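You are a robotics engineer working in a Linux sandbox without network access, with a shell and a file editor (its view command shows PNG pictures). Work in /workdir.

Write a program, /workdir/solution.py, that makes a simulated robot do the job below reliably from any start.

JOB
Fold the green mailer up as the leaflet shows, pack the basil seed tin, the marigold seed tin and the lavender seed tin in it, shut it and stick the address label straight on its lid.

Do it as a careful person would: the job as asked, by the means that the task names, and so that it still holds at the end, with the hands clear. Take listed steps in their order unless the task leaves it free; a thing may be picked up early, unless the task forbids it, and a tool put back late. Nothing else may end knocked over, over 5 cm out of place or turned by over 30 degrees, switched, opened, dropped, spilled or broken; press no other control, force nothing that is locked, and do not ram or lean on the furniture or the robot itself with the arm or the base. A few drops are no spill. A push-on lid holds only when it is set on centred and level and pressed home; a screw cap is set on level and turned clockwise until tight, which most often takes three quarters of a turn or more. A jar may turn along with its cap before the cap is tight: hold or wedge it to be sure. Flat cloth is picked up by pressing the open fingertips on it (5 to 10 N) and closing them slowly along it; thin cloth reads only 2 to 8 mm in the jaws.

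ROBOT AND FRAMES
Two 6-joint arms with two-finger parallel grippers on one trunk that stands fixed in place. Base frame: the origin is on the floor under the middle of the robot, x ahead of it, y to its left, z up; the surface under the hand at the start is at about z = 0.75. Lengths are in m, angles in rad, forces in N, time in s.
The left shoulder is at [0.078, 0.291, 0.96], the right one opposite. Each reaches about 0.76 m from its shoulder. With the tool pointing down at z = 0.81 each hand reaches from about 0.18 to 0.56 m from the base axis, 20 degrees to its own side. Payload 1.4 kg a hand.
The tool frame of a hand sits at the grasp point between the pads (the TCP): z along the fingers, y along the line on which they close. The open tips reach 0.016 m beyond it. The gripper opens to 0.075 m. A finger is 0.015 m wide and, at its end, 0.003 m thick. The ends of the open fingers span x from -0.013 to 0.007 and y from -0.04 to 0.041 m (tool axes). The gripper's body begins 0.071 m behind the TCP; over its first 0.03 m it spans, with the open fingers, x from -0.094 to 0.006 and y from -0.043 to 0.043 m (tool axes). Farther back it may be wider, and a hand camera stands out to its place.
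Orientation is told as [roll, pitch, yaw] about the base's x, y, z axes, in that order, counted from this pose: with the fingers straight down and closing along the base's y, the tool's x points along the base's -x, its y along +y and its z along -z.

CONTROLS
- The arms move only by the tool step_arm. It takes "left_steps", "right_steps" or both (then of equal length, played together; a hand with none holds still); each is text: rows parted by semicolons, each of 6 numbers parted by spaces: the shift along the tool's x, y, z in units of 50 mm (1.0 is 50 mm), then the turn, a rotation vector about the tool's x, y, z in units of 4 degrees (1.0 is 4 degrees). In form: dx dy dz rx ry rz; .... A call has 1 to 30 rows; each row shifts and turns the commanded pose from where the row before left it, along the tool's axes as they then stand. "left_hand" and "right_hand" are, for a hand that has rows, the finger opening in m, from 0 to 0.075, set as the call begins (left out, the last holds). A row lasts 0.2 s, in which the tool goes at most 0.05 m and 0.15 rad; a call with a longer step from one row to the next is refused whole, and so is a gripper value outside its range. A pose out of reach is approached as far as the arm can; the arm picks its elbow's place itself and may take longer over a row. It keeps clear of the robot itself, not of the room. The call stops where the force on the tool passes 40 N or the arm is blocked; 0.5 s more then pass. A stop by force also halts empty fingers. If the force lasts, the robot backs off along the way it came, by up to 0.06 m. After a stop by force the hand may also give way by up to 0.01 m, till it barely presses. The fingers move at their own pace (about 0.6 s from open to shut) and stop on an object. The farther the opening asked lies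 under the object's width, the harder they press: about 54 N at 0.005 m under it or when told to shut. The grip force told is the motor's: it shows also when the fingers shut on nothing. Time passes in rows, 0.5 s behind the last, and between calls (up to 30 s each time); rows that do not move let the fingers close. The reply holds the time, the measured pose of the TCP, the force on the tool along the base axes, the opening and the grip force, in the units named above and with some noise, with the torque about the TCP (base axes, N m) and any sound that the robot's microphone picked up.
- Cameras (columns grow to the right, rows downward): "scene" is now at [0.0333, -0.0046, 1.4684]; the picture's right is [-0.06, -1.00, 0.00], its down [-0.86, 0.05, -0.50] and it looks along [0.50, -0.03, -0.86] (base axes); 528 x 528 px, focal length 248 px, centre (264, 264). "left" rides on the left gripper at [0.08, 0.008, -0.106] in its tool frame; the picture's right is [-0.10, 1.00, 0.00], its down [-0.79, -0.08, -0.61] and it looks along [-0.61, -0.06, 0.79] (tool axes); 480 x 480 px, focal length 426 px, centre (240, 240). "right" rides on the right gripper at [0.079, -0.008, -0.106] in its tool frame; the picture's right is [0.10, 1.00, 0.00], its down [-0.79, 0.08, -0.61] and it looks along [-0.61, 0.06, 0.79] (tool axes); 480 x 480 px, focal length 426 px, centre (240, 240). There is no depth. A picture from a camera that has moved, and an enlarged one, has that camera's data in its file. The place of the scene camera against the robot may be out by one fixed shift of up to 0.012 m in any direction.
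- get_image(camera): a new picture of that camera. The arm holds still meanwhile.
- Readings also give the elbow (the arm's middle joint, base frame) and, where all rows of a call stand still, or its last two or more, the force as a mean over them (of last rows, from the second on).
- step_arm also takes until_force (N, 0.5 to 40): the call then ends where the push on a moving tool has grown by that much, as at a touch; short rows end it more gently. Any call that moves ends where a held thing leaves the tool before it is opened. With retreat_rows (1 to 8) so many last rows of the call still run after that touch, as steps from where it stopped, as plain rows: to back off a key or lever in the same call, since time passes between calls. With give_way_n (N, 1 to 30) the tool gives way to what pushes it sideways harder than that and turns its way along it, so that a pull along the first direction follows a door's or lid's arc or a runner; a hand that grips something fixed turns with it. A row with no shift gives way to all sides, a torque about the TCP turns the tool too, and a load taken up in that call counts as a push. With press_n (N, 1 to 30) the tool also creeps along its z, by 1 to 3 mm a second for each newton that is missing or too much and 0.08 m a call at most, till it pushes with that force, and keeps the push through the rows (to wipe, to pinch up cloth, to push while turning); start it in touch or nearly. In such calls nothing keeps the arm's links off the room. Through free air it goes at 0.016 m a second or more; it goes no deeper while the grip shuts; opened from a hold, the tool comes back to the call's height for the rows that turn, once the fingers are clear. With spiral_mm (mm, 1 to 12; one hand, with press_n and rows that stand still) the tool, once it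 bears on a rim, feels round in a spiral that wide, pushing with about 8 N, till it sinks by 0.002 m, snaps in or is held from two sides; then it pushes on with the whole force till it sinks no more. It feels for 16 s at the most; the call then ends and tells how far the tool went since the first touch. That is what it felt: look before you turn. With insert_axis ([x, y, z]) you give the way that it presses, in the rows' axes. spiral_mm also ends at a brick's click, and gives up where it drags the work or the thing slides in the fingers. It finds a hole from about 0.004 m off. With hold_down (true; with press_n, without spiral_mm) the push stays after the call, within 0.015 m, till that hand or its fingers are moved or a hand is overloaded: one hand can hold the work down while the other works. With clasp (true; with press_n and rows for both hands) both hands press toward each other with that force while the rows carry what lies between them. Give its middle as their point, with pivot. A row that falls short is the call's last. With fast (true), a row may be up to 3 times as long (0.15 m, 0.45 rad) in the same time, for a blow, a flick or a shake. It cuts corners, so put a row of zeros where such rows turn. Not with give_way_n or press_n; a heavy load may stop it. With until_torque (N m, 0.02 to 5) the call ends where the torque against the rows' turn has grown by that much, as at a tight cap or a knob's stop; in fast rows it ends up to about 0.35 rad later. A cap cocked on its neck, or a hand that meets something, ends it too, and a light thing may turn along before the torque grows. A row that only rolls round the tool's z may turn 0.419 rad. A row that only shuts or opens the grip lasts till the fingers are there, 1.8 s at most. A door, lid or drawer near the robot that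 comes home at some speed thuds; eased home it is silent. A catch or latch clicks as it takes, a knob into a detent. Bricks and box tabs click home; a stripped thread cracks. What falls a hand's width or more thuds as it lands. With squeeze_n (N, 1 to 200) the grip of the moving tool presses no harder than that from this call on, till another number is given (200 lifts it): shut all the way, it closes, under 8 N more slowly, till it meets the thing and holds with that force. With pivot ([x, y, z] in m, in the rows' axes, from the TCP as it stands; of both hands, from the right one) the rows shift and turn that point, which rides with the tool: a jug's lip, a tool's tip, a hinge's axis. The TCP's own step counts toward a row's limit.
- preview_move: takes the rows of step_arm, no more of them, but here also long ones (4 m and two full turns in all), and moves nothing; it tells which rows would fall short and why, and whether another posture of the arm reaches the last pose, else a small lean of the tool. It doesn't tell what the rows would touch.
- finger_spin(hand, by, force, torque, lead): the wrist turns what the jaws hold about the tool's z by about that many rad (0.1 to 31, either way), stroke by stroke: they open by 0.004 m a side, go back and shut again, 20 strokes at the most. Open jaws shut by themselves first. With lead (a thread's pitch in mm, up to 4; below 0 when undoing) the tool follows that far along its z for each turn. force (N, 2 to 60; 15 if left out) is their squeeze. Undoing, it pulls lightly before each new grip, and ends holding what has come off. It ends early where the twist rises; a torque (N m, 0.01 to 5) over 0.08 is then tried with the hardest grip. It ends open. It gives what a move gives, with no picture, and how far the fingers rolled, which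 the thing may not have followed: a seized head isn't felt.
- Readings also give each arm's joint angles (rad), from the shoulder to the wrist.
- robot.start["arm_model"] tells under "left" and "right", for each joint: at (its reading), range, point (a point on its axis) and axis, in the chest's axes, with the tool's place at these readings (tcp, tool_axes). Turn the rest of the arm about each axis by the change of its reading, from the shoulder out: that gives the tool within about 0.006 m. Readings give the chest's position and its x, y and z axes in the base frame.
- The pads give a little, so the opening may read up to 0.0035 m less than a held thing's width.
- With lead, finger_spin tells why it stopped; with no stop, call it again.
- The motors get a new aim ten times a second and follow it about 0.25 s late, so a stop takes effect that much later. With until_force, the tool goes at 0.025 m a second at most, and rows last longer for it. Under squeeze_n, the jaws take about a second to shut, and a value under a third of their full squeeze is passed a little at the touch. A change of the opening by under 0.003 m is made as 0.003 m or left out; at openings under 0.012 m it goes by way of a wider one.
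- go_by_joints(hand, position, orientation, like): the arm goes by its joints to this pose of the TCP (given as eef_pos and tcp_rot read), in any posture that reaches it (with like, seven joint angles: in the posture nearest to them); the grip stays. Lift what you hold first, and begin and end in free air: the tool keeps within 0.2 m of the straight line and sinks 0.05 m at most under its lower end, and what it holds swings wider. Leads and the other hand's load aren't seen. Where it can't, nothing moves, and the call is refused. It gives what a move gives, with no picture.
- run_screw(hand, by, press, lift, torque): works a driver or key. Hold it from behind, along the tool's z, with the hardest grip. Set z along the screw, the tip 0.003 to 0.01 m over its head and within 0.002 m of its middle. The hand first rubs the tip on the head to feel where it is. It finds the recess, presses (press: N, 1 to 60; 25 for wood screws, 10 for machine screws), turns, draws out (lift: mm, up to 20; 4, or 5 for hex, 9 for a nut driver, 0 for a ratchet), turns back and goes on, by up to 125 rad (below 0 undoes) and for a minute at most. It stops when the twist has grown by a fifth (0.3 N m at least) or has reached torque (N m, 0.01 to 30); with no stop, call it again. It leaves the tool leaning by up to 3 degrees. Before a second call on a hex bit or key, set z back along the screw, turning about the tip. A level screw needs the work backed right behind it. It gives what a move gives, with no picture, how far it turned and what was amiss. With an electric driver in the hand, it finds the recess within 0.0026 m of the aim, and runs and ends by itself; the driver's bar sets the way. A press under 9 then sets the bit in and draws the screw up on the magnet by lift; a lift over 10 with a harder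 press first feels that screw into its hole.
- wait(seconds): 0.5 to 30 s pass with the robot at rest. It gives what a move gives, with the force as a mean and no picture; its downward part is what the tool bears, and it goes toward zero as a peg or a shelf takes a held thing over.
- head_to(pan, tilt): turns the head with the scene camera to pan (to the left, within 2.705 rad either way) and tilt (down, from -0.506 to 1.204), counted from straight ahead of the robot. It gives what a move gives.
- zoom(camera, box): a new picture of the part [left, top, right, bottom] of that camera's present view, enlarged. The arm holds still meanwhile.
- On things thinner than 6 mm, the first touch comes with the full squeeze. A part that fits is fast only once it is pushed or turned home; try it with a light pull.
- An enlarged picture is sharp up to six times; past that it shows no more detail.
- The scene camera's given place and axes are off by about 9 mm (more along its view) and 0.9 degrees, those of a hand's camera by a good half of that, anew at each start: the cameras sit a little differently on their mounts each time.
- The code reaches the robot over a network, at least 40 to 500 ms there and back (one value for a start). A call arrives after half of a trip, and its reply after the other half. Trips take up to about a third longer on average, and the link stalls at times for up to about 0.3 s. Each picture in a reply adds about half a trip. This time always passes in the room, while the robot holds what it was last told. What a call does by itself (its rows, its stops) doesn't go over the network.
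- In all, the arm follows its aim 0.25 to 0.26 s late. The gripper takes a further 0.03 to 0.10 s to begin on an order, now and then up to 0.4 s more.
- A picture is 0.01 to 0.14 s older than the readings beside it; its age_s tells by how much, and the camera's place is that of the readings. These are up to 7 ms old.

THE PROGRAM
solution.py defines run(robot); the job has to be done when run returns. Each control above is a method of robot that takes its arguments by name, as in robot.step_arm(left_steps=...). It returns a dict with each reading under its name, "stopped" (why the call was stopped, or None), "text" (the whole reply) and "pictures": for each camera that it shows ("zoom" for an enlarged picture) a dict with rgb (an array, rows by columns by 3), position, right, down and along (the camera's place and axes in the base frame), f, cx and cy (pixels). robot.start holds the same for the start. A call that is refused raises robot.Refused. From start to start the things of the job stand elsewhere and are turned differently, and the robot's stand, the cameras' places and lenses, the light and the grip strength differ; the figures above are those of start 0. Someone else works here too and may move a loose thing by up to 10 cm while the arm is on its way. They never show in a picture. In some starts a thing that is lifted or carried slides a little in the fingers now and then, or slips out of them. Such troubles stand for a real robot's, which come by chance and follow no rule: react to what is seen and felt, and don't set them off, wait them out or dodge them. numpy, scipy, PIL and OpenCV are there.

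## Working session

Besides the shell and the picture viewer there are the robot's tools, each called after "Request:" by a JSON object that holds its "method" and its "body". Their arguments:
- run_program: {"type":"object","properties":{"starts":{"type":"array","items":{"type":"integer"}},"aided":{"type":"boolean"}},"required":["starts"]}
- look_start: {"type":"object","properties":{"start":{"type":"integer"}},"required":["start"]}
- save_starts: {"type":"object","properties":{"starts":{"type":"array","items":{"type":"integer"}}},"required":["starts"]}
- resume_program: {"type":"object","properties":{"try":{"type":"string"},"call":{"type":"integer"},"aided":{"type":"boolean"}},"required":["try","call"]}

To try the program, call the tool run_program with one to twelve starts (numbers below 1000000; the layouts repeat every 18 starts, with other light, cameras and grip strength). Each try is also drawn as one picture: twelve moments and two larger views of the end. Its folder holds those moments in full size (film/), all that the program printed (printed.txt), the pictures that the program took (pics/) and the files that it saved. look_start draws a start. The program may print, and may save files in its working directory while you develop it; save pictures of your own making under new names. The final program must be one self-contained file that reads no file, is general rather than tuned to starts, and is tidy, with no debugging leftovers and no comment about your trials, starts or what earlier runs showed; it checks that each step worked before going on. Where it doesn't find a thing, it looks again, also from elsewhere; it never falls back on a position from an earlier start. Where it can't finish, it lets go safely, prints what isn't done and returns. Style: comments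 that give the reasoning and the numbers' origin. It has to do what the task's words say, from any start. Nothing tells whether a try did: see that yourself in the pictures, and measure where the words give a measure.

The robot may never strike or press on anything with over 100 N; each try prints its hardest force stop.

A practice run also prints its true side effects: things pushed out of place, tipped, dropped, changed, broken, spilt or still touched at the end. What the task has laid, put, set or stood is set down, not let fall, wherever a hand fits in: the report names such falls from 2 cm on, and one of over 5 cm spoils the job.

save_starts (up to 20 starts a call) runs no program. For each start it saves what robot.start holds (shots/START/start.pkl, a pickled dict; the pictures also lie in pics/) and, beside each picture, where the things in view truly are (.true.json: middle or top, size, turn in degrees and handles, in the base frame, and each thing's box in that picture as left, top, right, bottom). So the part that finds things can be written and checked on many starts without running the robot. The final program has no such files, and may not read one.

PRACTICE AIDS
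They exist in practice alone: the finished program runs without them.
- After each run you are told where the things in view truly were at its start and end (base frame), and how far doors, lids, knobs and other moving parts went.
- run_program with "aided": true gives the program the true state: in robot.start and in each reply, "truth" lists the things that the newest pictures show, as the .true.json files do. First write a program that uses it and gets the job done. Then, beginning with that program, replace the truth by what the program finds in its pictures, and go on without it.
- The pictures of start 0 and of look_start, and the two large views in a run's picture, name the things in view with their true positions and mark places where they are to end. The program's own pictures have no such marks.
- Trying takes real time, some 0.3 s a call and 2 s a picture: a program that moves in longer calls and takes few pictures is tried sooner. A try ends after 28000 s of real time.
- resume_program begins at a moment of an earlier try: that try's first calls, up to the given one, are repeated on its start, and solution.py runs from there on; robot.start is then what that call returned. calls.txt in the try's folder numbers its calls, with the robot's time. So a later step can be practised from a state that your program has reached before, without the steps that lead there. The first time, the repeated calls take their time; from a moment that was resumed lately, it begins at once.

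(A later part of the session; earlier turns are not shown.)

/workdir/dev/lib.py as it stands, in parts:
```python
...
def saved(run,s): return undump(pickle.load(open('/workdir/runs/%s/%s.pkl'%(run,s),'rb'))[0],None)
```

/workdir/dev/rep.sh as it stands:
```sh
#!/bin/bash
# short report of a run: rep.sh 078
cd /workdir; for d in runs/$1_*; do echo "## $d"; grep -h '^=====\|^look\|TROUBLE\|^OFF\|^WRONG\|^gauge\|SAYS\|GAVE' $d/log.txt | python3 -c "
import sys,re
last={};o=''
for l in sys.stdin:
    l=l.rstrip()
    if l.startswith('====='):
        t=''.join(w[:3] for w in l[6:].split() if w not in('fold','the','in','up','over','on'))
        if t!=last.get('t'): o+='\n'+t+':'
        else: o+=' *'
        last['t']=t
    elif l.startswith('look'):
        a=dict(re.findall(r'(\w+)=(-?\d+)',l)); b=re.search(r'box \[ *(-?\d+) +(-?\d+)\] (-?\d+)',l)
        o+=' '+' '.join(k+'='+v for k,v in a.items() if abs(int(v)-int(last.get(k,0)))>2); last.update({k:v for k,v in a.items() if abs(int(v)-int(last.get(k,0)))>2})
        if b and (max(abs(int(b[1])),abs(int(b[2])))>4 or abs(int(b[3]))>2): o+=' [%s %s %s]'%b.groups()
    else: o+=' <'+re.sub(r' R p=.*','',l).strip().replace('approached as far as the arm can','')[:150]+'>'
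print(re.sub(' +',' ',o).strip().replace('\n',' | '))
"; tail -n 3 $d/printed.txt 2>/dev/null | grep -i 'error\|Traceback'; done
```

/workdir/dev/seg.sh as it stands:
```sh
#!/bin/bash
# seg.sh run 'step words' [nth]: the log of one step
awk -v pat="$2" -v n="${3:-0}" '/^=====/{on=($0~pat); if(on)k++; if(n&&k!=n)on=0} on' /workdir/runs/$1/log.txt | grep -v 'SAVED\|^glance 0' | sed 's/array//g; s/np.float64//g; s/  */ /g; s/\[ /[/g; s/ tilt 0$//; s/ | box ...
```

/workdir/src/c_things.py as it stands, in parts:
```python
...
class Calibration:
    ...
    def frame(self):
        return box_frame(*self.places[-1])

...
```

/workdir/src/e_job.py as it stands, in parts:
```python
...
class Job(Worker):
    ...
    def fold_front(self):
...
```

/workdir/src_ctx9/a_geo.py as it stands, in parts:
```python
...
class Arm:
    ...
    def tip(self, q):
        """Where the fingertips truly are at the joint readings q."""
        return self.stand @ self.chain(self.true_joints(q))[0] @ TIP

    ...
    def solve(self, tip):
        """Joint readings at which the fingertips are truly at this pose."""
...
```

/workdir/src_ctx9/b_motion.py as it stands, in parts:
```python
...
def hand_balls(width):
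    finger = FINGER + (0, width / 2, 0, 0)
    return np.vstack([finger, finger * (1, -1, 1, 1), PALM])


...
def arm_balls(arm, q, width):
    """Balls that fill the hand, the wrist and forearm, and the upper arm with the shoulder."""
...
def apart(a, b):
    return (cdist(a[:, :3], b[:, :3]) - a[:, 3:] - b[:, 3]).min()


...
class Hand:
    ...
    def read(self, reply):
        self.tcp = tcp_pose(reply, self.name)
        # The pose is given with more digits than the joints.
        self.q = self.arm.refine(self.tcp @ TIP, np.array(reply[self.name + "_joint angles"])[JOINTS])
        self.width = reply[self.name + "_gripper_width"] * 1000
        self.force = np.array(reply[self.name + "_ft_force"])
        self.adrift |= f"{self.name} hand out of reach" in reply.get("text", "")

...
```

Request:
{"method": "run_program", "body": {"starts": [168,169,164,173], "aided": true}}

```text
start 168: the program ran to its end; ended at 2861 s after 1370 calls; force stops 0; side effects: none; picture: runs/087_start168/film.png
truly, at the start (base frame, m): green mailer middle [0.444, -0.03, 0.751], turned -80.0 degrees; basil seed tin middle [0.47, 0.289, 0.782], turned -90.0 degrees; green mailer inside top [0.448, -0.029, 0.752], turned -80.0 degrees; marigold seed tin middle [0.47, 0.213, 0.782], turned -90.0 degrees; lavender seed tin middle [0.546, 0.289, 0.782], turned -90.0 degrees; address label middle [0.524, -0.42, 0.825], turned -90.0 degrees; green mailer right front ear middle [0.386, -0.148, 0.751], turned to -0.0 degrees (shut 90.0, open 0.0); green mailer front wall middle [0.367, -0.044, 0.751], turned to 0.0 degrees (shut 90.0, open 0.0); green mailer right outer wall middle [0.463, -0.139, 0.751], turned to -0.0 degrees (shut 90.0, open 0.0);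 green mailer right wall top middle [0.468, -0.166, 0.751], turned to 0.0 degrees (shut 90.0, open 0.0); green mailer right inner wall middle [0.472, -0.192, 0.751], turned to 0.0 degrees (shut 90.0, open 0.0); green mailer left front ear middle [0.349, 0.062, 0.751], turned to -0.0 degrees (shut 90.0, open 0.0); green mailer right back ear middle [0.538, -0.121, 0.751], turned to 0.0 degrees (shut 90.0, open 0.0); green mailer left outer wall middle [0.424, 0.079, 0.751], turned to -0.0 degrees (shut 90.0, open 0.0); green mailer back wall middle [0.521, -0.016, 0.751], turned to -0.0 degrees (shut 90.0, open 0.0); green mailer left inner wall middle [0.415, 0.133, 0.751], turned to 0.0 degrees (shut 90.0, open 0.0)
truly, at the end (base frame, m): address label middle [0.434, 0.009, 0.8], turned -65.0 degrees; label feeder middle [0.56, -0.42, 0.787], turned -90.0 degrees; seed tin tray middle [0.508, 0.251, 0.765], turned -90.0 degrees; green mailer left wall top middle [0.384, 0.103, 0.801], turned to 95.5 degrees (shut 90.0, open 0.0); green mailer left outer wall middle [0.383, 0.105, 0.776], turned to 89.5 degrees (shut 90.0, open 0.0)
truly, parts that move: green mailer right front ear turns from 90 (shut) to 0 (open) degrees: -0 at the start, -20.6 to 147.7 on the way, 89.5 at the end; green mailer front wall turns from 90 (shut) to 0 (open) degrees: 0 at the start, 0 to 146.3 on the way, 89.3 at the end; green mailer right outer wall turns from 90 (shut) to 0 (open) degrees: -0 at the start, -0.1 to 90.6 on the way, 89.5 at the end; green mailer right wall top turns from 90 (shut) to 0 (open) degrees: 0 at the start, -1.2 to 96.9 on the way, 96 at the end; green mailer right inner wall turns from 90 (shut) to 0 (open) degrees: 0 at the start, -0.2 to 148.5 on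 the way, 84.1 at the end; green mailer left front ear turns from 90 (shut) to 0 (open) degrees: -0 at the start, -20.6 to 149 on the way, 89.5 at the end; green mailer right back ear turns from 90 (shut) to 0 (open) degrees: 0 at the start, -14.8 to 156.6 on the way, 89.5 at the end; green mailer left outer wall turns from 90 (shut) to 0 (open) degrees: -0 at the start, -0.1 to 90.7 on the way, 89.5 at the end
While trying to shut the lid: the lid did not follow

start 169: the program ran to its end; ended at 2822 s after 1437 calls; force stops 0; side effects: none; picture: runs/087_start169/film.png
truly, at the start (base frame, m): green mailer middle [0.462, -0.082, 0.751], turned -119.0 degrees; basil seed tin middle [0.453, 0.309, 0.782], turned -87.0 degrees; green mailer inside top [0.466, -0.084, 0.752], turned -119.0 degrees; marigold seed tin middle [0.457, 0.233, 0.782], turned -87.0 degrees; lavender seed tin middle [0.529, 0.314, 0.782], turned -87.0 degrees; address label middle [0.525, -0.37, 0.825], turned -90.0 degrees; green mailer right inner wall middle [0.382, -0.226, 0.751], turned to 0.0 degrees (shut 90.0, open 0.0); label feeder middle [0.56, -0.37, 0.787], turned -90.0 degrees; green mailer right wall top middle [0.395, -0.203, 0.751], turned to 0.0 degrees (shut 90.0, open 0.0); seed tin tray middle [0.493, 0.273, 0.765], turned -87.0 degrees; green mailer right outer wall middle [0.408, -0.179, 0.751], turned to -0.0 degrees (shut 90.0, open 0.0); green mailer right back ear middle [0.477, -0.212, 0.751], turned to 0.0 degrees (shut 90.0, open 0.0); green mailer right front ear middle [0.343, -0.138, 0.751], turned to -0.0 degrees (shut 90.0, open 0.0); tomato seed tin middle [0.533, 0.238, 0.782], turned -87.0 degrees; green mailer right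 lid wing middle [0.553, -0.243, 0.751], turned to 0.0 degrees (shut 90.0, open 0.0); calculator zero key middle [0.616, -0.594, 0.766], slid to -0.0 (shut 0.0, open 0.002)
truly, at the end (base frame, m): green mailer middle [0.397, 0.063, 0.751], turned -66.0 degrees; basil seed tin middle [0.415, 0.07, 0.76], turned -62.0 degrees; green mailer inside top [0.401, 0.065, 0.752], turned -66.0 degrees; marigold seed tin middle [0.408, 0.023, 0.76], turned -144.0 degrees; lavender seed tin middle [0.376, 0.1, 0.76], turned -133.0 degrees; address label middle [0.525, -0.37, 0.825], turned -90.0 degrees; green mailer left lid wing middle [0.423, 0.161, 0.858], turned to 87.9 degrees (shut 90.0, open 0.0); seed tin tray middle [0.493, 0.273, 0.765], turned -87.0 degrees; green mailer left wall top middle [0.363, 0.14, 0.801], turned to 94.7 degrees (shut 90.0, open 0.0); label feeder middle [0.56, -0.37, 0.787], turned -90.0 degrees; green mailer left outer wall middle [0.362, 0.142, 0.776], turned to 89.5 degrees (shut 90.0, open 0.0); green mailer left inner wall middle [0.364, 0.137, 0.776], turned to 84.4 degrees (shut 90.0, open 0.0); green mailer left front ear middle [0.335, 0.127, 0.774], turned to 89.5 degrees (shut 90.0, open 0.0)
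truly, parts that move: green mailer right inner wall turns from 90 (shut) to 0 (open) degrees: 0 at the start, 0 to 146.3 on the way, 84.3 at the end; green mailer right wall top turns from 90 (shut) to 0 (open) degrees: 0 at the start, -0.2 to 96.5 on the way, 95.8 at the end; green mailer right outer wall turns from 90 (shut) to 0 (open) degrees: -0 at the start, -0.1 to 90.6 on the way, 89.5 at the end; green mailer right back ear turns from 90 (shut) to 0 (open) degrees: 0 at the start, -23.1 to 155 on the way, 89.5 at the end; green mailer right front ear turns from 90 (shut) to 0 (open) degrees: -0 at the start, -26.4 to 147.5 on the way, 89.5 at the end; green mailer right lid wing turns from 90 (shut) to 0 (open) degrees: 0 at the start, 0 to 161.5 on the way, 93.8 at the end; calculator zero key slides from 0 (shut) to 2 (open) mm: -0 at the start, -0 to -0 on the way, -0 at the end; green mailer front wall turns from 90 (shut) to 0 (open) degrees: 0 at the start, 0 to 148.4 on the way, 90.4 at the end
While trying to shut the lid: the lid did not follow
While trying to shut the lid: the lid did not follow
While trying to shut the lid: the lid did not follow
While trying to shut the lid: the lid did not follow
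While trying to shut the lid: the lid did not follow
GAVE UP could not shut the lid

start 164: the program ran to its end; ended at 618 s after 247 calls; force stops 0; side effects: none; picture: runs/087_start164/film.png
truly, at the start (base frame, m): green mailer middle [0.408, -0.004, 0.751], turned -129.0 degrees; basil seed tin middle [0.418, 0.389, 0.782], turned -95.0 degrees; green mailer inside top [0.411, -0.007, 0.752], turned -129.0 degrees; marigold seed tin middle [0.411, 0.313, 0.782], turned -95.0 degrees; lavender seed tin middle [0.494, 0.382, 0.782], turned -95.0 degrees; address label middle [0.474, -0.37, 0.825], turned -90.0 degrees; green mailer right front ear middle [0.282, -0.039, 0.751], turned to -0.0 degrees (shut 90.0, open 0.0); green mailer right wall top middle [0.322, -0.112, 0.751], turned to 0.0 degrees (shut 90.0, open 0.0); green mailer right inner wall middle [0.305, -0.133, 0.751], turned to 0.0 degrees (shut 90.0, open 0.0); green mailer right outer wall middle [0.339, -0.091, 0.751], turned to -0.0 degrees (shut 90.0, open 0.0); green mailer front wall middle [0.347, 0.045, 0.751], turned to 0.0 degrees (shut 90.0, open 0.0); green mailer right back ear middle [0.401, -0.135, 0.751], turned to 0.0 degrees (shut 90.0, open 0.0); green mailer back wall middle [0.469, -0.053, 0.751], turned to -0.0 degrees (shut 90.0, open 0.0); green mailer right lid wing middle [0.471, -0.178, 0.751], turned to 0.0 degrees (shut 90.0, open 0.0); green mailer left front ear middle [0.415, 0.127, 0.751], turned to -0.0 degrees (shut 90.0, open 0.0); green mailer left outer wall middle [0.478, 0.082, 0.751], turned to -0.0 degrees (shut 90.0, open 0.0)
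truly, at the end (base frame, m): green mailer middle [0.374, -0.026, 0.751], turned -125.0 degrees; basil seed tin middle [0.418, 0.389, 0.782], turned -95.0 degrees; green mailer inside top [0.377, -0.028, 0.752], turned -125.0 degrees; marigold seed tin middle [0.411, 0.313, 0.782], turned -95.0 degrees; lavender seed tin middle [0.494, 0.382, 0.782], turned -95.0 degrees; address label middle [0.474, -0.37, 0.825], turned -90.0 degrees; seed tin tray middle [0.453, 0.347, 0.765], turned -95.0 degrees; label feeder middle [0.51, -0.37, 0.787], turned -90.0 degrees; tomato seed tin middle [0.487, 0.306, 0.782], turned -95.0 degrees; green mailer right inner wall middle [0.279, -0.161, 0.751], turned to 0.0 degrees (shut 90.0, open 0.0); green mailer right wall top middle [0.295, -0.139, 0.751], turned to 0.5 degrees (shut 90.0, open 0.0); green mailer right back ear middle [0.376, -0.157, 0.751], turned to 0.0 degrees (shut 90.0, open 0.0); green mailer right lid wing middle [0.448, -0.195, 0.751], turned to 0.0 degrees (shut 90.0, open 0.0); green mailer right outer wall middle [0.31, -0.117, 0.751], turned to -0.0 degrees (shut 90.0, open 0.0); calculator zero key middle [0.566, -0.594, 0.766], slid to -0.0 (shut 0.0, open 0.002); calculator point key middle [0.566, -0.618, 0.766], slid to -0.0 (shut 0.0, open 0.002)
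truly, parts that move: green mailer right front ear turns from 90 (shut) to 0 (open) degrees: -0 at the start, -0 to -0 on the way, 0 at the end; green mailer right wall top turns from 90 (shut) to 0 (open) degrees: 0 at the start, 0 to 0.5 on the way, 0.5 at the end; green mailer right inner wall turns from 90 (shut) to 0 (open) degrees: 0 at the start, 0 to 0 on the way, 0 at the end; green mailer right outer wall turns from 90 (shut) to 0 (open) degrees: -0 at the start, -0 to -0 on the way, -0 at the end; green mailer front wall turns from 90 (shut) to 0 (open) degrees: 0 at the start, 0 to 0 on the way, 0 at the end; green mailer right back ear turns from 90 (shut) to 0 (open) degrees: 0 at the start, 0 to 0 on the way, 0 at the end; green mailer back wall turns from 90 (shut) to 0 (open) degrees: -0 at the start, -0 to -0 on the way, -0 at the end; green mailer right lid wing turns from 90 (shut) to 0 (open) degrees: 0 at the start, 0 to 0 on the way, 0 at the end
While trying to fold up the front wall: a move was refused: it found no way there; nothing moved
While trying to fold up the front wall: a move was refused: it found no way there; nothing moved
While trying to fold up the front wall: a move was refused: it found no way there; nothing moved
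While trying to fold up the front wall: a move was refused: it found no way there; nothing moved
While trying to fold up the front wall: a move was refused: it found no way there; nothing moved
While trying to fold up the front wall: a move was refused: it found no way there; nothing moved
GAVE UP could not fold up the front wall

start 173: the program ran to its end; ended at 2934 s after 1347 calls; force stops 2, the hardest at 40 N; side effects: none; picture: runs/087_start173/film.png
truly, at the start (base frame, m): green mailer middle [0.358, 0.045, 0.751], turned -72.0 degrees; basil seed tin middle [0.364, 0.418, 0.782], turned -90.0 degrees; green mailer inside top [0.362, 0.046, 0.752], turned -72.0 degrees; marigold seed tin middle [0.364, 0.342, 0.782], turned -90.0 degrees; lavender seed tin middle [0.44, 0.418, 0.782], turned -90.0 degrees; address label middle [0.424, -0.32, 0.825], turned -90.0 degrees; green mailer front wall middle [0.284, 0.02, 0.751], turned to 0.0 degrees (shut 90.0, open 0.0); green mailer right front ear middle [0.319, -0.08, 0.751], turned to -0.0 degrees (shut 90.0, open 0.0); green mailer left front ear middle [0.252, 0.122, 0.751], turned to -0.0 degrees (shut 90.0, open 0.0); green mailer right outer wall middle [0.393, -0.06, 0.751], turned to -0.0 degrees (shut 90.0, open 0.0); green mailer right wall top middle [0.402, -0.086, 0.751], turned to 0.0 degrees (shut 90.0, open 0.0); green mailer left outer wall middle [0.323, 0.15, 0.751], turned to -0.0 degrees (shut 90.0, open 0.0); green mailer back wall middle [0.433, 0.07, 0.751], turned to -0.0 degrees (shut 90.0, open 0.0); green mailer right inner wall middle [0.41, -0.112, 0.751], turned to 0.0 degrees (shut 90.0, open 0.0); green mailer left wall top middle [0.315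, 0.176, 0.751], turned to 0.0 degrees (shut 90.0, open 0.0); green mailer right back ear middle [0.465, -0.032, 0.751], turned to 0.0 degrees (shut 90.0, open 0.0)
truly, at the end (base frame, m): green mailer middle [0.38, 0.011, 0.751], turned -61.0 degrees; address label middle [0.396, -0.008, 0.8], turned -62.0 degrees; seed tin tray middle [0.402, 0.38, 0.765], turned -90.0 degrees; tomato seed tin middle [0.44, 0.342, 0.782], turned -90.0 degrees; label feeder middle [0.46, -0.32, 0.787], turned -90.0 degrees; grey mouse scroll wheel middle [0.367, -0.726, 0.777], turned to 0.0 degrees (shut 0.0, open 360.0); calculator zero key middle [0.516, -0.544, 0.766], slid to -0.0 (shut 0.0, open 0.002); calculator point key middle [0.516, -0.568, 0.766], slid to -0.0 (shut 0.0, open 0.002); grey mouse middle [0.35, -0.75, 0.769], turned 145.0 degrees; calculator equals key middle [0.516, -0.592, 0.766], slid to -0.0 (shut 0.0, open 0.002); calculator one key middle [0.537, -0.544, 0.766], slid to -0.0 (shut 0.0, open 0.002); calculator plus key middle [0.516, -0.616, 0.766], slid to -0.0 (shut 0.0, open 0.002); calculator two key middle [0.537, -0.568, 0.766], slid to -0.0 (shut 0.0, open 0.002); calculator three key middle [0.537, -0.592, 0.766], slid to -0.0 (shut 0.0, open 0.002); calculator four key middle [0.558, -0.544, 0.766], slid to -0.0 (shut 0.0, open 0.002); calculator minus key middle [0.537, -0.616, 0.766], slid to -0.0 (shut 0.0, open 0.002)
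truly, parts that move: green mailer front wall turns from 90 (shut) to 0 (open) degrees: 0 at the start, 0 to 148.7 on the way, 89.4 at the end; green mailer right front ear turns from 90 (shut) to 0 (open) degrees: -0 at the start, -27.5 to 148.2 on the way, 89.5 at the end; green mailer left front ear turns from 90 (shut) to 0 (open) degrees: -0 at the start, -24.6 to 154.9 on the way, 89.5 at the end; green mailer right outer wall turns from 90 (shut) to 0 (open) degrees: -0 at the start, -0.1 to 90.6 on the way, 89.5 at the end; green mailer right wall top turns from 90 (shut) to 0 (open) degrees: 0 at the start, -1.4 to 95.8 on the way, 95.1 at the end; green mailer left outer wall turns from 90 (shut) to 0 (open) degrees: -0 at the start, -0.4 to 90.6 on the way, 89.5 at the end; green mailer back wall turns from 90 (shut) to 0 (open) degrees: -0 at the start, -0 to 143.9 on the way, 91.1 at the end; green mailer right inner wall turns from 90 (shut) to 0 (open) degrees: 0 at the start, -0.2 to 148.3 on the way, 84.6 at the end
While trying to stick on the label: a move was stopped: stopped in row 1 (right hand): the force on the tool passed its limit at 40 N (the readings are from after the stop); the commanded pose is now the measured one
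```

```bash
cd /workdir; dev/rep.sh 087 | cut -c1-2600
```

```text
## runs/087_start164
<gauge [-9.3 -0.1 0.4] edge 261.6976385122558 tray [ -1. -5. -15.] label [-1. -0. 0.] 252s>  | frowal: <SAYS 127 left hand out of reach, : row 17 (row 17: the arm would meet the other arm; short by 0.008 m and 0.0 rad)> <TROUBLE a move was refused: it found no way there; nothing moved> <SAYS 134 left hand out of reach, : row 1 (row 1: the arm would meet the other arm; short by 0.008 m and 0.0 rad)> * <SAYS 148 left hand out of reach, : row 17 (row 17: the arm would meet the other arm; short by 0.01 m and 0.0 rad)> <TROUBLE a move was refused: it found no way there; nothing moved> <SAYS 155 left hand out of reach, : row 1 (row 1: the arm would meet the other arm; short by 0.01 m and 0.0 rad)> * <SAYS 169 left hand out of reach, : row 17 (row 17: the arm would meet the other arm; short by 0.012 m and 0.0 rad)> <TROUBLE a move was refused: it found no way there; nothing moved> <SAYS 176 left hand out of reach, : row 1 (row 1: the arm would meet the other arm; short by 0.008 m and 0.0 rad)> * <SAYS 191 left hand out of reach, : row 17 (row 17: the arm would meet the other arm; short by 0.01 m and 0.0 rad)> <TROUBLE a move was refused: it found no way there; nothing moved> <SAYS 198 left hand out of reach, : row 1 (row 1: the arm would meet the other arm; short by 0.005 m and 0.0 rad)> * <SAYS 212 left hand out of reach, : row 17 (row 17: the arm would meet the other arm; short by 0.01 m and 0.0 rad)> <TROUBLE a move was refused: it found no way there; nothing moved> <SAYS 219 left hand out of reach, : row 1 (row 1: the arm would meet the other arm; short by 0.007 m and 0.0 rad)> * <SAYS 234 left hand out of reach, : row 17 (row 17: the arm would meet the other arm; short by 0.007 m and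 0.0 rad)> <TROUBLE a move was refused: it found no way there; nothing moved> <SAYS 241 left hand out of reach, : row 1 (row 1: the arm would meet the other arm; short by 0.004 m and 0.0 rad)> <GAVE UP could not fold up the front wall>
## runs/087_start168
<gauge [ 1.2 -1.6 -0.2] edge 322.2323785917643 tray [ -3. -3. -15.] label [-0. 2. 0.] 263s>  | frowal: <SAYS 163 stopped in row 3 (left hand): the held thing left the tool; the commanded pose is now the measured one> front=87 Rfe=-8 Lfe=-8 | bacwal: * back=79 lid=-37 tuck=6 | rigfroear: * front=80 Rfe=86 | rigbacear: * back=69 Rbe=93 | leffroear: * Lfe=89 | lefbacear: * Lbe=92 | creriginnwal: * Ri=88 | rolrigsidwal: <SAYS 625 stopped in row 3 (right hand): the held thing left the tool; the commanded pose is now the measured one> <SAYS 659 heard: click, click> front=87 back=87 Rfe=89 Rbe=89 Ro=89 Rt=87 Ri=92 | crelefinnwal: * Li=88 | rollefsidwal: <SAYS 777 stopped in row 3 (left hand): the held thing left the tool; the commanded pose is now the measured one> <SAYS 778 stopped in row 2 (left hand): the held thing left the tool; the commanded pose is now the measured one> <SAYS 808 heard: click, click> Lo=89 Lt=87 Li=92 | lefwin: * back=91 lid=-17 tuck=9 Lt=95 Li=85 Lw=103 * front=90 Lw=87 | rigwin: * Rt=95 Ri=85 Rw=93 | tuc: * lid=-37 tuck=73 | pacbastin:  | pacmartin:  | paclavtin:  | shulid: * lid=52 tuck=59 <OFF [1. 0. 0.] Rw 93(-3)> | liflidforanotry: lid=-25 <OFF [1. 2. 0.] tuck 59(+19)> | shulid: <TROUBLE the lid did not follow> lid=6 tuck=73 | liflidforanotry: lid=-27 tuck=59 <OFF [ 1. 2. -0.] lid -27(-9) tuck 59(+25)> | shulid: lid=91 tuck=88 | stilab:  | prelabflalid:
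## runs/087_start169
<gauge [15.7 1. 0.1] edge 335.724817464665 tray [ -6. -4. -15.] label [0. 1. 0.] 245s>  | frowal: front=88 Rfe=-12 Lfe=-12 | bacwal: * back=81 lid=-37 tuck=8 Rbe=-9 | rigfroear: * front=82 Rfe=88 Lbe=-9 | rigbacear: * back=71 Rbe=92 | leffroear: * front=78 Lfe=92 | lefbacear: * Lbe=91 | creriginnwal: * <SAYS 524 stopped in row 3 (right hand): the held thing left the tool; the commanded pose is now the measured one> front=83 lid=-40 Rt=6 Ri=87 | rolrigsidwal: <SAYS 633 stopped in row 3 (right hand): the held thing left the tool; the commanded pose is now the measured one> <SAYS 634 stopped in row 3 (right hand): the held thing left the tool; the commanded pose is now the measured one> <SAYS 668 heard: click, click> <SAYS 668 stopped in row 5 (right hand): the arm was blocked (hand on something outside); the commanded pose is now the measured one> front=89 back=87 Rbe=89 Ro=89 Rt=89 Ri=90 | crelefinnwal: * Li=89 | rollefsidwal: <SAYS 785 stopped in row 3 (left hand): the held thing left the tool; the commanded pose is now the measured one> <SAYS 816 heard: click, click> Rt=95 Ri=85 Lo=89 Lt=87 Li=92 <OFF [0. 1. 0.] Rw 0(+18)> | lefwin: <OFF [ 0. 1. -0.] Rw 0(+18) Lw 0(+17)> * back=91 lid=-16 tuck=12 Lt=95 Li=85 Lw=103 * Lw=87 | rigwin: * Rw=94 | tuc: * lid=-36 tuck=72 | pacbastin: <OFF [-0. 2. 0.] tuck 72(+53)> | pacmartin:  | paclavtin:  | shulid: * lid=52 tuck=59 <OFF [ 2. -1. -0.] Rw 94(-4)> | liflidforanotry: lid=-24 <OFF [ 1. 0. -0.] tuck 59(+15)> | shulid: <TROUBLE the lid did not follow> lid=6 tuck=73 <OFF [1. 0. 0.] Lw 88(-5)> | liflidforanotry: lid=-25 tuck=59 <OFF [1. 1. 0.] tuck 59(+19)> | shulid: <TROUBLE the lid did not follow> lid=6 tuck=72 | liflidforanotry: lid=-26 tuck=59 <OFF [ 1. -0. 0.] tuck 59(+20)> | shulid: <TROUBLE the lid did not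 follow> lid=6 tuck=71 | liflidforanotry: lid=-27 tuck=58 | shulid: <TROUBLE the lid did not follow> lid=6 tuck=70 <OFF [ 1. -0. 0.] Lw 88(-5)> | liflidforanotry: lid=-27 tuck=58 | shulid: <TROUBLE the lid did not follow> lid=6 tuck=73 | liflidforanotry: lid=-27 tuck=58 <OFF [1. 1. 0.] lid -27(-10) tuck 58(+27)> <GAVE UP could not shut the lid>
## runs/087_start173
<gauge [4.2 3.4 0.3] edge 221.1834149833203 tray [ 0. -4. -15.] label [-3. 2. 0.] 269s>  | frowal: * * <SAYS 181 stopped in row 1 (right hand): the force on the tool passed its limit at 40 N (the readings are from after the stop); the commanded pose is n> <SAYS 222 stopped in row 3 (left hand): the held thing left the tool; the commanded pose is now the measured one> front=23 * front=89 Rfe=-13 Lfe=-11 | bacwal: <OFF [-2. 0. -0.] Rr 0(+46)> * back=79 lid=-36 tuck=6 <OFF [ 1. 0. -0.] Rr 0(+47)> | rigfroear: * front=79 Rfe=87 | rigbacear: * back=68 Rbe=88 | leffroear: * Lfe=88 | lefbacear: * Lbe=93 | creriginnwal: * <SAYS 643 stopped in row 3 (right hand): the held thing left the tool; the commanded pose is now the measured one> front=82 Ri=88 | rolrigsidwal: <SAYS 749 stopped in row 3 (right hand): the held thing left the tool; the commanded pose is now the measured one> <SAYS 751 stopped in row 3 (right hand): the held thing left the tool; the commanded pose is now the measured one> <SAYS 783 heard: click, click> front=89 back=87 lid=-44 Ro=89 Rt=89 | crelefinnwal: Rfe=90 * Lt=4 Li=88 | rollefsidwal: <SAYS 903 stopped in row 3 (left hand): the held thing left the tool; the commanded pose is now the measured one> <SAYS 934 heard: click, click> Lbe=90 Lo=90 Lt=87 Li=92 <OFF [ 1. -0. -1.] Rw 0(+13)> | lefwin: <OFF [ 1. 0. -1.] Rw 0(+17) Lw 0(+19)> * back=91 lid=-18 tuck=11 Lw=96 | rigwin: Rt=92 Rw=94 | tuc: * lid=-36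 tuck=71 Lt=96 Li=84 | pacbastin: *  | pacmartin:  | paclavtin:  | shulid: * lid=92 tuck=88 Rt=95 Ri=85 | stilab: <SAYS 1251 stopped in row 1 (right hand): the force on the tool passed its limit at 40 N (the readings are from after the stop); the commanded pose is > <TROUBLE a move was stopped: stopped in row 1 (right hand): the force on the tool passed its limit at 40 N (the readings are from after the stop); the > *  | prelabflalid:
```

```bash
cd /workdir; W=190 dev/seg.sh 087_start164 'front wall' | head -40; sed -n '116,150p' runs/087_start164/forces.txt | cut -c1-150
```

```text
===== fold up the front wall
place [399. -4. -39.] 0.59 [412. -6. -38.] 1.00
 SAYS 127 left hand out of reach, approached as far as the arm can: row 17 (row 17: the arm would meet the other arm; short by 0.008 m and 0.0 rad)
TROUBLE a move was refused: it found no way there; nothing moved R p=[108 -1 0] lag=[0 0 0] F=[-1 0 12] w=0.0 L p=[-119 -7 43] lag=[0 0 0] F=[0 -2 0] w=0.0 |
 SAYS 134 left hand out of reach, approached as far as the arm can: row 1 (row 1: the arm would meet the other arm; short by 0.008 m and 0.0 rad)
 [m0 #2]
seen [395. -7. -38.] Rw=-2
look |
===== fold up the front wall
place [395. -7. -38.] 0.47 [412. -6. -38.] 1.00
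 SAYS 148 left hand out of reach, approached as far as the arm can: row 17 (row 17: the arm would meet the other arm; short by 0.01 m and 0.0 rad)
TROUBLE a move was refused: it found no way there; nothing moved R p=[108 -2 0] lag=[0 0 0] F=[1 0 11] w=0.0 L p=[-119 -7 43] lag=[0 0 0] F=[1 -3 0] w=0.0 |
 SAYS 155 left hand out of reach, approached as far as the arm can: row 1 (row 1: the arm would meet the other arm; short by 0.01 m and 0.0 rad)
 [m0 #3]
seen [388. -12. -37.] Rfe=2 Rw=-2
look |
===== fold up the front wall
place [388. -12. -37.] 0.21 [412. -12. -38.] 1.00
 SAYS 169 left hand out of reach, approached as far as the arm can: row 17 (row 17: the arm would meet the other arm; short by 0.012 m and 0.0 rad)
TROUBLE a move was refused: it found no way there; nothing moved R p=[109 -3 0] lag=[0 0 0] F=[0 1 10] w=0.0 L p=[-121 -9 44] lag=[0 0 0] F=[0 -3 0] w=0.0 |
 SAYS 176 left hand out of reach, approached as far as the arm can: row 1 (row 1: the arm would meet the other arm; short by 0.008 m and 0.0 rad)
 [m0 #4]
seen [383. -16. -37.] Rfe=3 Rw=-2
look |
===== fold up the front wall
place [383. -16. -37.] 0.23 [412. -18. -36.] 1.00
 SAYS 191 left hand out of reach, approached as far as the arm can: row 17 (row 17: the arm would meet the other arm; short by 0.01 m and 0.0 rad)
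TROUBLE a move was refused: it found no way there; nothing moved R p=[107 1 0] lag=[0 0 0] F=[-1 0 11] w=0.0 L p=[-119 -4 43] lag=[0 0 0] F=[0 -3 0] w=0.0 |
 SAYS 198 left hand out of reach, approached as far as the arm can: row 1 (row 1: the arm would meet the other arm; short by 0.005 m and 0.0 rad)
 [m0 #5]
seen [375. -19. -36.] Rfe=3
look |
===== fold up the front wall
place [375. -19. -36.] 0.33 [412. -18. -36.] 1.00
 SAYS 212 left hand out of reach, approached as far as the arm can: row 17 (row 17: the arm would meet the other arm; short by 0.01 m and 0.0 rad)
TROUBLE a move was refused: it found no way there; nothing moved R p=[106 -3 0] lag=[0 0 0] F=[0 0 13] w=0.0 L p=[-120 -6 42] lag=[0 0 0] F=[0 -2 0] w=0.0 |
 SAYS 219 left hand out of reach, approached as far as the arm can: row 1 (row 1: the arm would meet the other arm; short by 0.007 m and 0.0 rad)
 [m0 #6]
seen [369. -24. -35.] Rfe=3 Rbe=2 Lfe=2
look |
173 step r L [462  78 815] F[-2  1  0] w0 R [ 285 -126  838] F[-1  0 -1] w12 
174 step l L [472  75 813] F[-1  1  0] w12 R [ 284 -126  838] F[ 0  0 -1] w12 
175 step l L [471  65 872] F[ 0  0 -1] w12 R [ 285 -126  838] F[ 0  0 -1] w12 
176 step l L [471  65 874] F[0 0 0] w12 R [ 285 -126  838] F[ 0  0 -1] w12 
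177 step r L [472  64 875] F[ 0  1 -1] w12 R [ 220 -469 1002] F[0 0 0] w12 
178 go_b  L [472  64 875] F[0 0 0] w12 R [ 220 -467  990] F[ 1 -1  1] w12 
179 step l L [221 465 949] F[1 0 0] w12 R [ 223 -467  990] F[0 0 0] w12 
180 go_b  L [227 472 990] F[ 0 -1  0] w12 R [ 223 -467  989] F[ 1 -1  1] w12 
183 step r L [224 468 990] F[-1  1  0] w12 R [320 -94 808] F[0 0 0] w0 
185 step r L [224 468 990] F[0 0 0] w12 R [323 -93 777] F[0 0 2] w0 
186 step r L [224 468 990] F[0 0 0] w12 R [328 -96 778] F[0 0 0] w0 
187 step r L [224 468 990] F[0 0 0] w12 R [326 -93 781] F[0 0 0] w0 
188 step r L [224 468 990] F[ 0  0 -1] w12 R [328 -94 781] F[ 0 -1  0] w0 
189 step r L [224 468 990] F[0 0 0] w12 R [329 -94 774] F[0 0 2] w0 
190 step r L [224 468 990] F[0 0 0] w12 R [326 -96 770] F[1 1 7] w0 
191 step l L [457  71 814] F[-2  1  0] w0 R [326 -96 770] F[ 0  0 10] w0 
193 step r L [461  70 815] F[0 0 0] w0 R [326 -97 769] F[0 0 9] w12 
194 step r L [461  70 815] F[0 0 0] w0 R [ 302 -121  814] F[ 0  0 -1] w12 
195 step r L [461  70 815] F[0 0 0] w0 R [ 286 -136  842] F[ 0  0 -1] w12 
196 step l L [468  70 816] F[-2  0  0] w12 R [ 286 -137  842] F[0 0 0] w12 
197 step l L [463  62 874] F[ 0  0 -1] w12 R [ 286 -136  842] F[0 0 0] w12 
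198 step l L [463  63 878] F[ 0  0 -1] w12 R [ 286 -136  842] F[ 0  0 -1] w12 
199 step r L [463  62 880] F[ 0  0 -1] w12 R [ 220 -470 1004] F[0 0 0] w12 
200 go_b  L [463  62 880] F[ 0  0 -1] w12 R [ 220 -468  991] F[0 0 1] w12 
201 step l L [226 465 948] F[0 1 0] w12 R [ 223 -468  990] F[ 1 -1  0] w12 
202 go_b  L [230 470 986] F[0 0 0] w12 R [ 223 -468  990] F[1 0 1] w12 
205 step r L [225 467 987] F[0 0 0] w12 R [315 -96 812] F[0 0 1] w0 
207 step r L [225 467 987] F[0 0 0] w12 R [315 -97 779] F[0 0 1] w0 
208 step r L [225 467 987] F[0 0 0] w12 R [ 322 -101  778] F[-1  0  0] w0 
209 step r L [225 467 987] F[ 0  0 -1] w12 R [319 -98 780] F[-1 -1  0] w0 
210 step r L [225 467 988] F[1 0 0] w12 R [319 -96 772] F[0 0 0] w0 
211 step r L [225 467 988] F[0 0 0] w12 R [316 -97 770] F[1 0 8] w0 
212 step l L [446  70 813] F[-1  0  0] w0 R [316 -97 770] F[ 0  0 12] w0 
214 step r L [448  70 813] F[-2  0  0] w0 R [315 -97 770] F[ 1  0 10] w12 
215 step r L [448  70 813] F[-2  1  0] w0 R [ 291 -122  814] F[ 0  0 -1] w12 
```

```bash
cd /workdir; sed -n '/^class Placer/,$p' src/b_motion.py | head -150; sed -n '/^def hand_balls/,/^class Obstacles/p' src/a_geo.py src/b_motion.py | head -90
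```

```text
class Placer:
    """Rates places (x, y, yaw) of the mailer for a step. A step has parts, and each part is a list of
    the teams that could do it. A rating of 1 is ample room, 0 is none."""

    def __init__(self, arms, things, edge, angles):
        self.arms, self.things, self.edge = arms, Obstacles([*ROBOT, *things]), edge
        self.card, self.robot = card_points(angles), Obstacles(ROBOT)
        # The floor may overhang the table's edge until the folded lid brings the weight forward.
        self.footing = [(x, y, 0) for x in (-35, 35) for y in (-50 if tuck_folded(angles) else -20, 50)]

    def on_table(self, places):
        frames = box_frame(*places.T)
        supported = apply(frames, self.footing)[..., 0].min(-1) - self.edge
        return np.minimum(1 + supported / 15, .3 + self.things.distance(apply(frames, self.card)) / 20)

    def bound(self, role, places):
        """Ratings of the hand and the joints; quick, for many places at once."""
        frames, rating = box_frame(*places.T), np.ones(len(places))
        for tip, _ in role.poses:
            left = rating > 0
            rating[left] = np.minimum(rating[left], self.arms[role.side].closed_form(frames[left] @ tip)[1] / .3)
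        if role.force:  # it needs the table under it
            rating = np.minimum(rating, ((frames @ role.tip)[:, 0, 3] - self.edge - 5) / 25)
        left = rating > 0
        rating[left] = np.minimum(rating[left], self.things.distance(apply(frames[left], role.balls[:, :3]), role.balls[:, 3]) / 25)
        return rating

    def whole_arm(self, role, place):
        """The rating of the rest of the arm, and the balls that the hand and the forearm fill."""
        frame, arm, rating, filled = box_frame(*place), self.arms[role.side], 1, []
        tray = Obstacles([block(frame @ shift(0, 0, 25), (174, 108, 52))])
        for tip, width in role.poses:
            q = arm.closed_form(frame @ tip)[0] - arm.offset
            hand, fore, upper = arm_balls(arm, q, width)
            filled.append((hand, fore))
            rating = min(rating, self.things.distance(fore[:, :3], fore[:, 3]) / 25, apart(upper, hand) / 25, apart(hand[-3:], fore[3:]) / 15,
                         ((fore[:, 2] - fore[:, 3]).min() - TABLE_Z) / 25, tray.distance(fore[:, :3], fore[:, 3]) / 15)
            if tip[2, 3] < 15 or tip is role.tip:
                # Near its base an arm is so stiff that a touch some mm too deep stops it; 0.6 mm per N is ample.
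                j = arm.jacobian(q)[0][:3]
                rating = min(rating, (np.linalg.eigvalsh(j / STIFFNESS @ j.T)[0] - .1) / .5)
            # The robot checks the aim, which lies far below a hand that presses, and it goes by its readings.
            if tip is role.tip:
                q = q - role.force * j[2] / STIFFNESS
                rating = min(rating, .4 + min((q - arm.range[:, 0]).min(), (arm.range[:, 1] - q).min()) / .15)
            aimed = placed(hand_balls(width), arm.chain(q)[0] @ TIP)
            rating = min(rating, .2 + self.robot.distance(aimed[:, :3], aimed[:, 3]) / 20)
        return rating, *map(np.vstack, zip(*filled))

    def together(self, team, place, known):
        """The rating of a team's arms; known keeps those of single roles at this place."""
        known.update({role: self.whole_arm(role, place) for role in team if role not in known})
        ratings, hands, fores = zip(*[known[role] for role in team])
        if len(team) == 1 or min(ratings) < 0:
            return min(ratings)
        return min(*ratings, apart(fores[0], np.vstack([hands[1], fores[1]])) / 20, apart(hands[0], fores[1]) / 20)

    def bounds(self, part, places):
        """A row of bounds for each team."""
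        known = {role: self.bound(role, places) for role in {role for team in part for role in team}}
        return np.array([np.minimum(known[team[0]], known[team[-1]]) for team in part])

    def cast(self, parts, place, bounds=None, least=0):
        """The rating of a place, and the best team for each part. Of teams that are as good, the first."""
        rating, chosen = 1, []
        for part, bound in zip(parts, bounds or [self.bounds(part, place[None])[:, 0] for part in parts]):
            top, best, known = least, None, {}
            for k in np.argsort(-bound, kind="stable"):
                if min(bound[k], rating) <= top or len(known) > (25 if bounds else 200):
                    break
                score = min(bound[k], self.together(part[k], place, known))
                if score > top:
                    top, best = score, part[k]
            if not best:
                return 0, None
            rating = min(rating, top)
            chosen.append(best)
        return rating, chosen

    def best(self, parts, near):
        """The best place and its rating; of equally good ones, the nearest."""
        best, top, rated = near, -np.inf, 0
        coarse = grid(np.arange(self.edge + 20, 520, 14), np.arange(-300, 170, 16), np.arange(-108, 61, 6))
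        for fine in (False, True):
            places = best + grid(*np.outer([5, 6, 2], np.arange(-2, 3))) if fine else coarse
            places = places[self.on_table(places) > 0]
            for part in parts:
                places = places[self.bounds(alone(*{team[0] for team in part}), places).max(0) > 0]
            bounds = [self.bounds(part, places) for part in parts]
            bound = np.min([self.on_table(places)] + [b.max(0) for b in bounds], 0)
            cost = np.hypot(*(places - near)[:, :2].T) / 1500 + np.abs(places - near)[:, 2] / 400
            for k in np.argsort(cost - bound)[:120]:
                if bound[k] - cost[k] > top:
                    rating = min(bound[k], self.cast(parts, places[k], [b[:, k] for b in bounds], max(0, top + cost[k]))[0])
                    if rating > 0 and rating - cost[k] > top:
                        best, top, rated = places[k], rating - cost[k], rating
        return best, rated

    def way(self, start, goal, grips):
        """Places that lead round the other things toward goal, as far as one of the teams reaches, and that team."""
        vias = (start + goal) / 2 + grid(*np.outer([25, 25, (goal - start)[2] / 10], np.arange(-4, 5)))
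        f = np.linspace(0, 1, 13)[:, None, None]
        ways = np.swapaxes((1 - f) ** 2 * start + 2 * f * (1 - f) * (2 * vias - (start + goal) / 2) + f ** 2 * goal, 0, 1)
        lack = 1 - np.minimum(self.on_table(ways.reshape(-1, 3)), 1).reshape(len(ways), -1)
        length = np.linalg.norm(np.diff(ways, axis=1) * [1, 1, 2], axis=2).sum(1)
        way = ways[np.argmin((lack ** 2).sum(1) + length / 300)]

        def merit(ratings):
            ratings = np.minimum.accumulate(ratings)
            count = (ratings > .15).sum()
            return count + min(ratings[count - 1], .6) if count else 0

        bounds, top, best, known = self.bounds(grips, way), 2, None, [{} for _ in way]
        for k in sorted(range(len(grips)), key=lambda k: -merit(bounds[k])):
            if merit(bounds[k]) > top:
                for i in range(0, int(merit(bounds[k])), 2):
                    bounds[k, i] = min(bounds[k, i], self.together(grips[k], way[i], known[i]))
                if merit(bounds[k]) > top:
                    top, best = merit(bounds[k]), grips[k]
        if not best:
            raise Trouble("the mailer can't be moved from where it lies")
        return way[:int(top)], best


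# ---------------------------------------------------------------- moving

def between(a, b, step, twist):
    """Poses after a up to b, at most step mm and twist degrees apart."""
    distance, angle = gap(a, b)
    n = max(1, int(np.ceil(max(distance / step, angle / twist))))
    return [blend(a, b, k / n) for k in range(1, n + 1)]


class Hand:
    """One arm's readings and orders. Its soft, sticky joints are aimed beyond where they are to go:
    by the slack, by what the wanted push bends them, and by a trim learnt from the readings."""

    def __init__(self, start, side):
        self.arm, self.side, self.name, self.adrift = Arm(start, side), side, NAME[side], False
        self.read(start)
        self.start_anew()

    def read(self, reply):
        self.tcp = tcp_pose(reply, self.name)
        # The pose is given with more digits than the joints.
        self.q = self.arm.refine(self.tcp @ TIP, np.array(reply[self.name + "_joint angles"])[JOINTS])
        self.width = reply[self.name + "_gripper_width"] * 1000
        self.force = np.array(reply[self.name + "_ft_force"])
        self.adrift |= f"{self.name} hand out of reach" in reply.get("text", "")

def hand_balls(width):
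    finger = FINGER + (0, width / 2, 0, 0)
    return np.vstack([finger, finger * (1, -1, 1, 1), PALM])


def placed(balls, at):
    return np.c_[apply(at, balls[:, :3]), balls[:, 3]]


def arm_balls(arm, q, width):
    """Balls that fill the hand, the wrist and forearm, and the upper arm with the shoulder."""
    tcp, p, axes = arm.chain(arm.true_joints(q))
    tcp, p = arm.stand @ tcp, apply(arm.stand, p)
    wrist = p[4] + axes[4] * ((p[5] - p[4]) @ axes[4])
    fore = [wrist + np.outer([-20, 18, 55], axes[4]), p[3] + np.outer([-20, 20], axes[3]), np.linspace(p[2], p[3], 7)]
    upper = [np.linspace(p[1], p[2], 5)[:-1], p[0] - np.outer([0, 45], Z)]
    return placed(hand_balls(width), tcp @ TIP), np.c_[np.vstack(fore), [44, 46, 50, 44, 44] + [38] * 7], np.c_[np.vstack(upper), np.full(6, 50)]


def apart(a, b):
    return (cdist(a[:, :3], b[:, :3]) - a[:, 3:] - b[:, 3]).min()


class Obstacles:
```

```bash
cd /workdir; cat > dev/t7.py <<'E'
exec(open('/workdir/dev/lib.py').read())
j=saved('087_start164','s1'); j.arms={sd:h.arm for sd,h in j.hands.items()}
class Stop(Exception): pass
def drag(frames,*team):
    B={}
    for r in team:
        arm=j.arms[r.side]; q=arm.solve(j.frame@r.tip); print(r.side,r.tip[:3].round(2).tolist(),q.round(2))
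        B[r.side]=arm_balls(arm,q,0); import copy
        a=copy.copy(arm); a.true_joints=lambda q:q; a.stand=np.eye(4); B[r.side,'read']=arm_balls(a,q,0)
        print('  true-read',(B[r.side][0][:,:3]-B[r.side,'read'][0][:,:3]).mean(0))
    for k in((1,-1),((1,'read'),(-1,'read'))):
        print(np.array([[apart(a,b) for b in B[k[1]]] for a in B[k[0]]]))
    R,L=np.vstack(B[1,'read']),np.vstack(B[-1,'read']); D=cdist(R[:,:3],L[:,:3])-R[:,3:]-L[:,3]; i,k=np.unravel_index(D.argmin(),D.shape); print(i,k,len(hand_balls(0)),R[i],L[k])
    raise Stop
j.drag=drag
try: j.fold_front()
except Stop: pass
E
cd /tmp; OMP_NUM_THREADS=1 python3 /workdir/dev/t7.py; cd /workdir; grep -n "^FINGER\|^PALM" -A4 src/*.py | cut -c1-220; sed -n '/def obstacles/,/^    def [a-z]/p' src/b_motion.py; sed -n '/^class Obstacles/,/^def find_route/p' src/a_geo.py;  grep -h "would meet" runs/0[78]*/log.txt | sed 's/.*(row [0-9]*: //; s/;.*//' | sort | uniq -c; grep -c "other arm" runs/0[78]*/log.txt | grep -v ':0'
```

```text
1 [[0.98, 0.0, -0.21, 104.13], [0.0, -1.0, 0.0, 0.0], [-0.21, 0.0, -0.98, 3.25]] [ 0.7  0.5  2.   0.3  1.5 -0.2]
  true-read [-6.6 -6.  -4.8]
-1 [[0.98, 0.0, -0.21, -115.87], [0.0, -1.0, 0.0, 0.0], [-0.21, 0.0, -0.98, 3.25]] [0.5 0.9 1.3 0.8 1.8 1.4]
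  true-read [-5.7  6.6 -5.2]
[[  4.4 119.4 278.3]
 [ 42.8 104.7 220.3]
 [342.4 339.5 351.2]]
[[ -5.2 108.9 277.6]
 [ 39.5  99.1 222. ]
 [340.9 339.1 352.1]]
23 29 30 [373.9 -37.4 865.7  22. ] [403.2  -5.3 871.5  27. ]
src/b_motion.py:23:FINGER = np.array([(0, 1, -4, 5), (-3, 2, -15, 8), (-11, 3, -28, 13), (-6, 6, -45, 12), (-32, 6, -48, 12),
src/b_motion.py-24-                   (-8, 11, -66, 15), (-42, 11, -67, 15), (-78, 12, -74, 16)], float)
src/b_motion.py:25:PALM = np.array([(x, y, -92, 22) for x in (-14, -45, -76) for y in (-26, 0, 26)] +
src/b_motion.py-26-                [(-44, 0, -128, 31), (-44, 0, -155, 31), (20, 0, -136, 14), (50, 0, -136, 14), (86, 0, -135, 27)], float)
src/b_motion.py-27-
src/b_motion.py-28-
src/b_motion.py-29-def hand_balls(width):
    def obstacles(self, side, blocks):
        other = self.hands[-side]
        return Obstacles(blocks, np.vstack(arm_balls(other.arm, other.q, other.width)))

    def travel(self, side, goal, blocks, width=None):
     16 the arm would meet the other arm
      9 the arm would meet the robot's body
runs/078_start36/log.txt:1
runs/084_start116/log.txt:1
runs/085_start140/log.txt:1
runs/085_start143/log.txt:1
runs/087_start164/log.txt:12
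```

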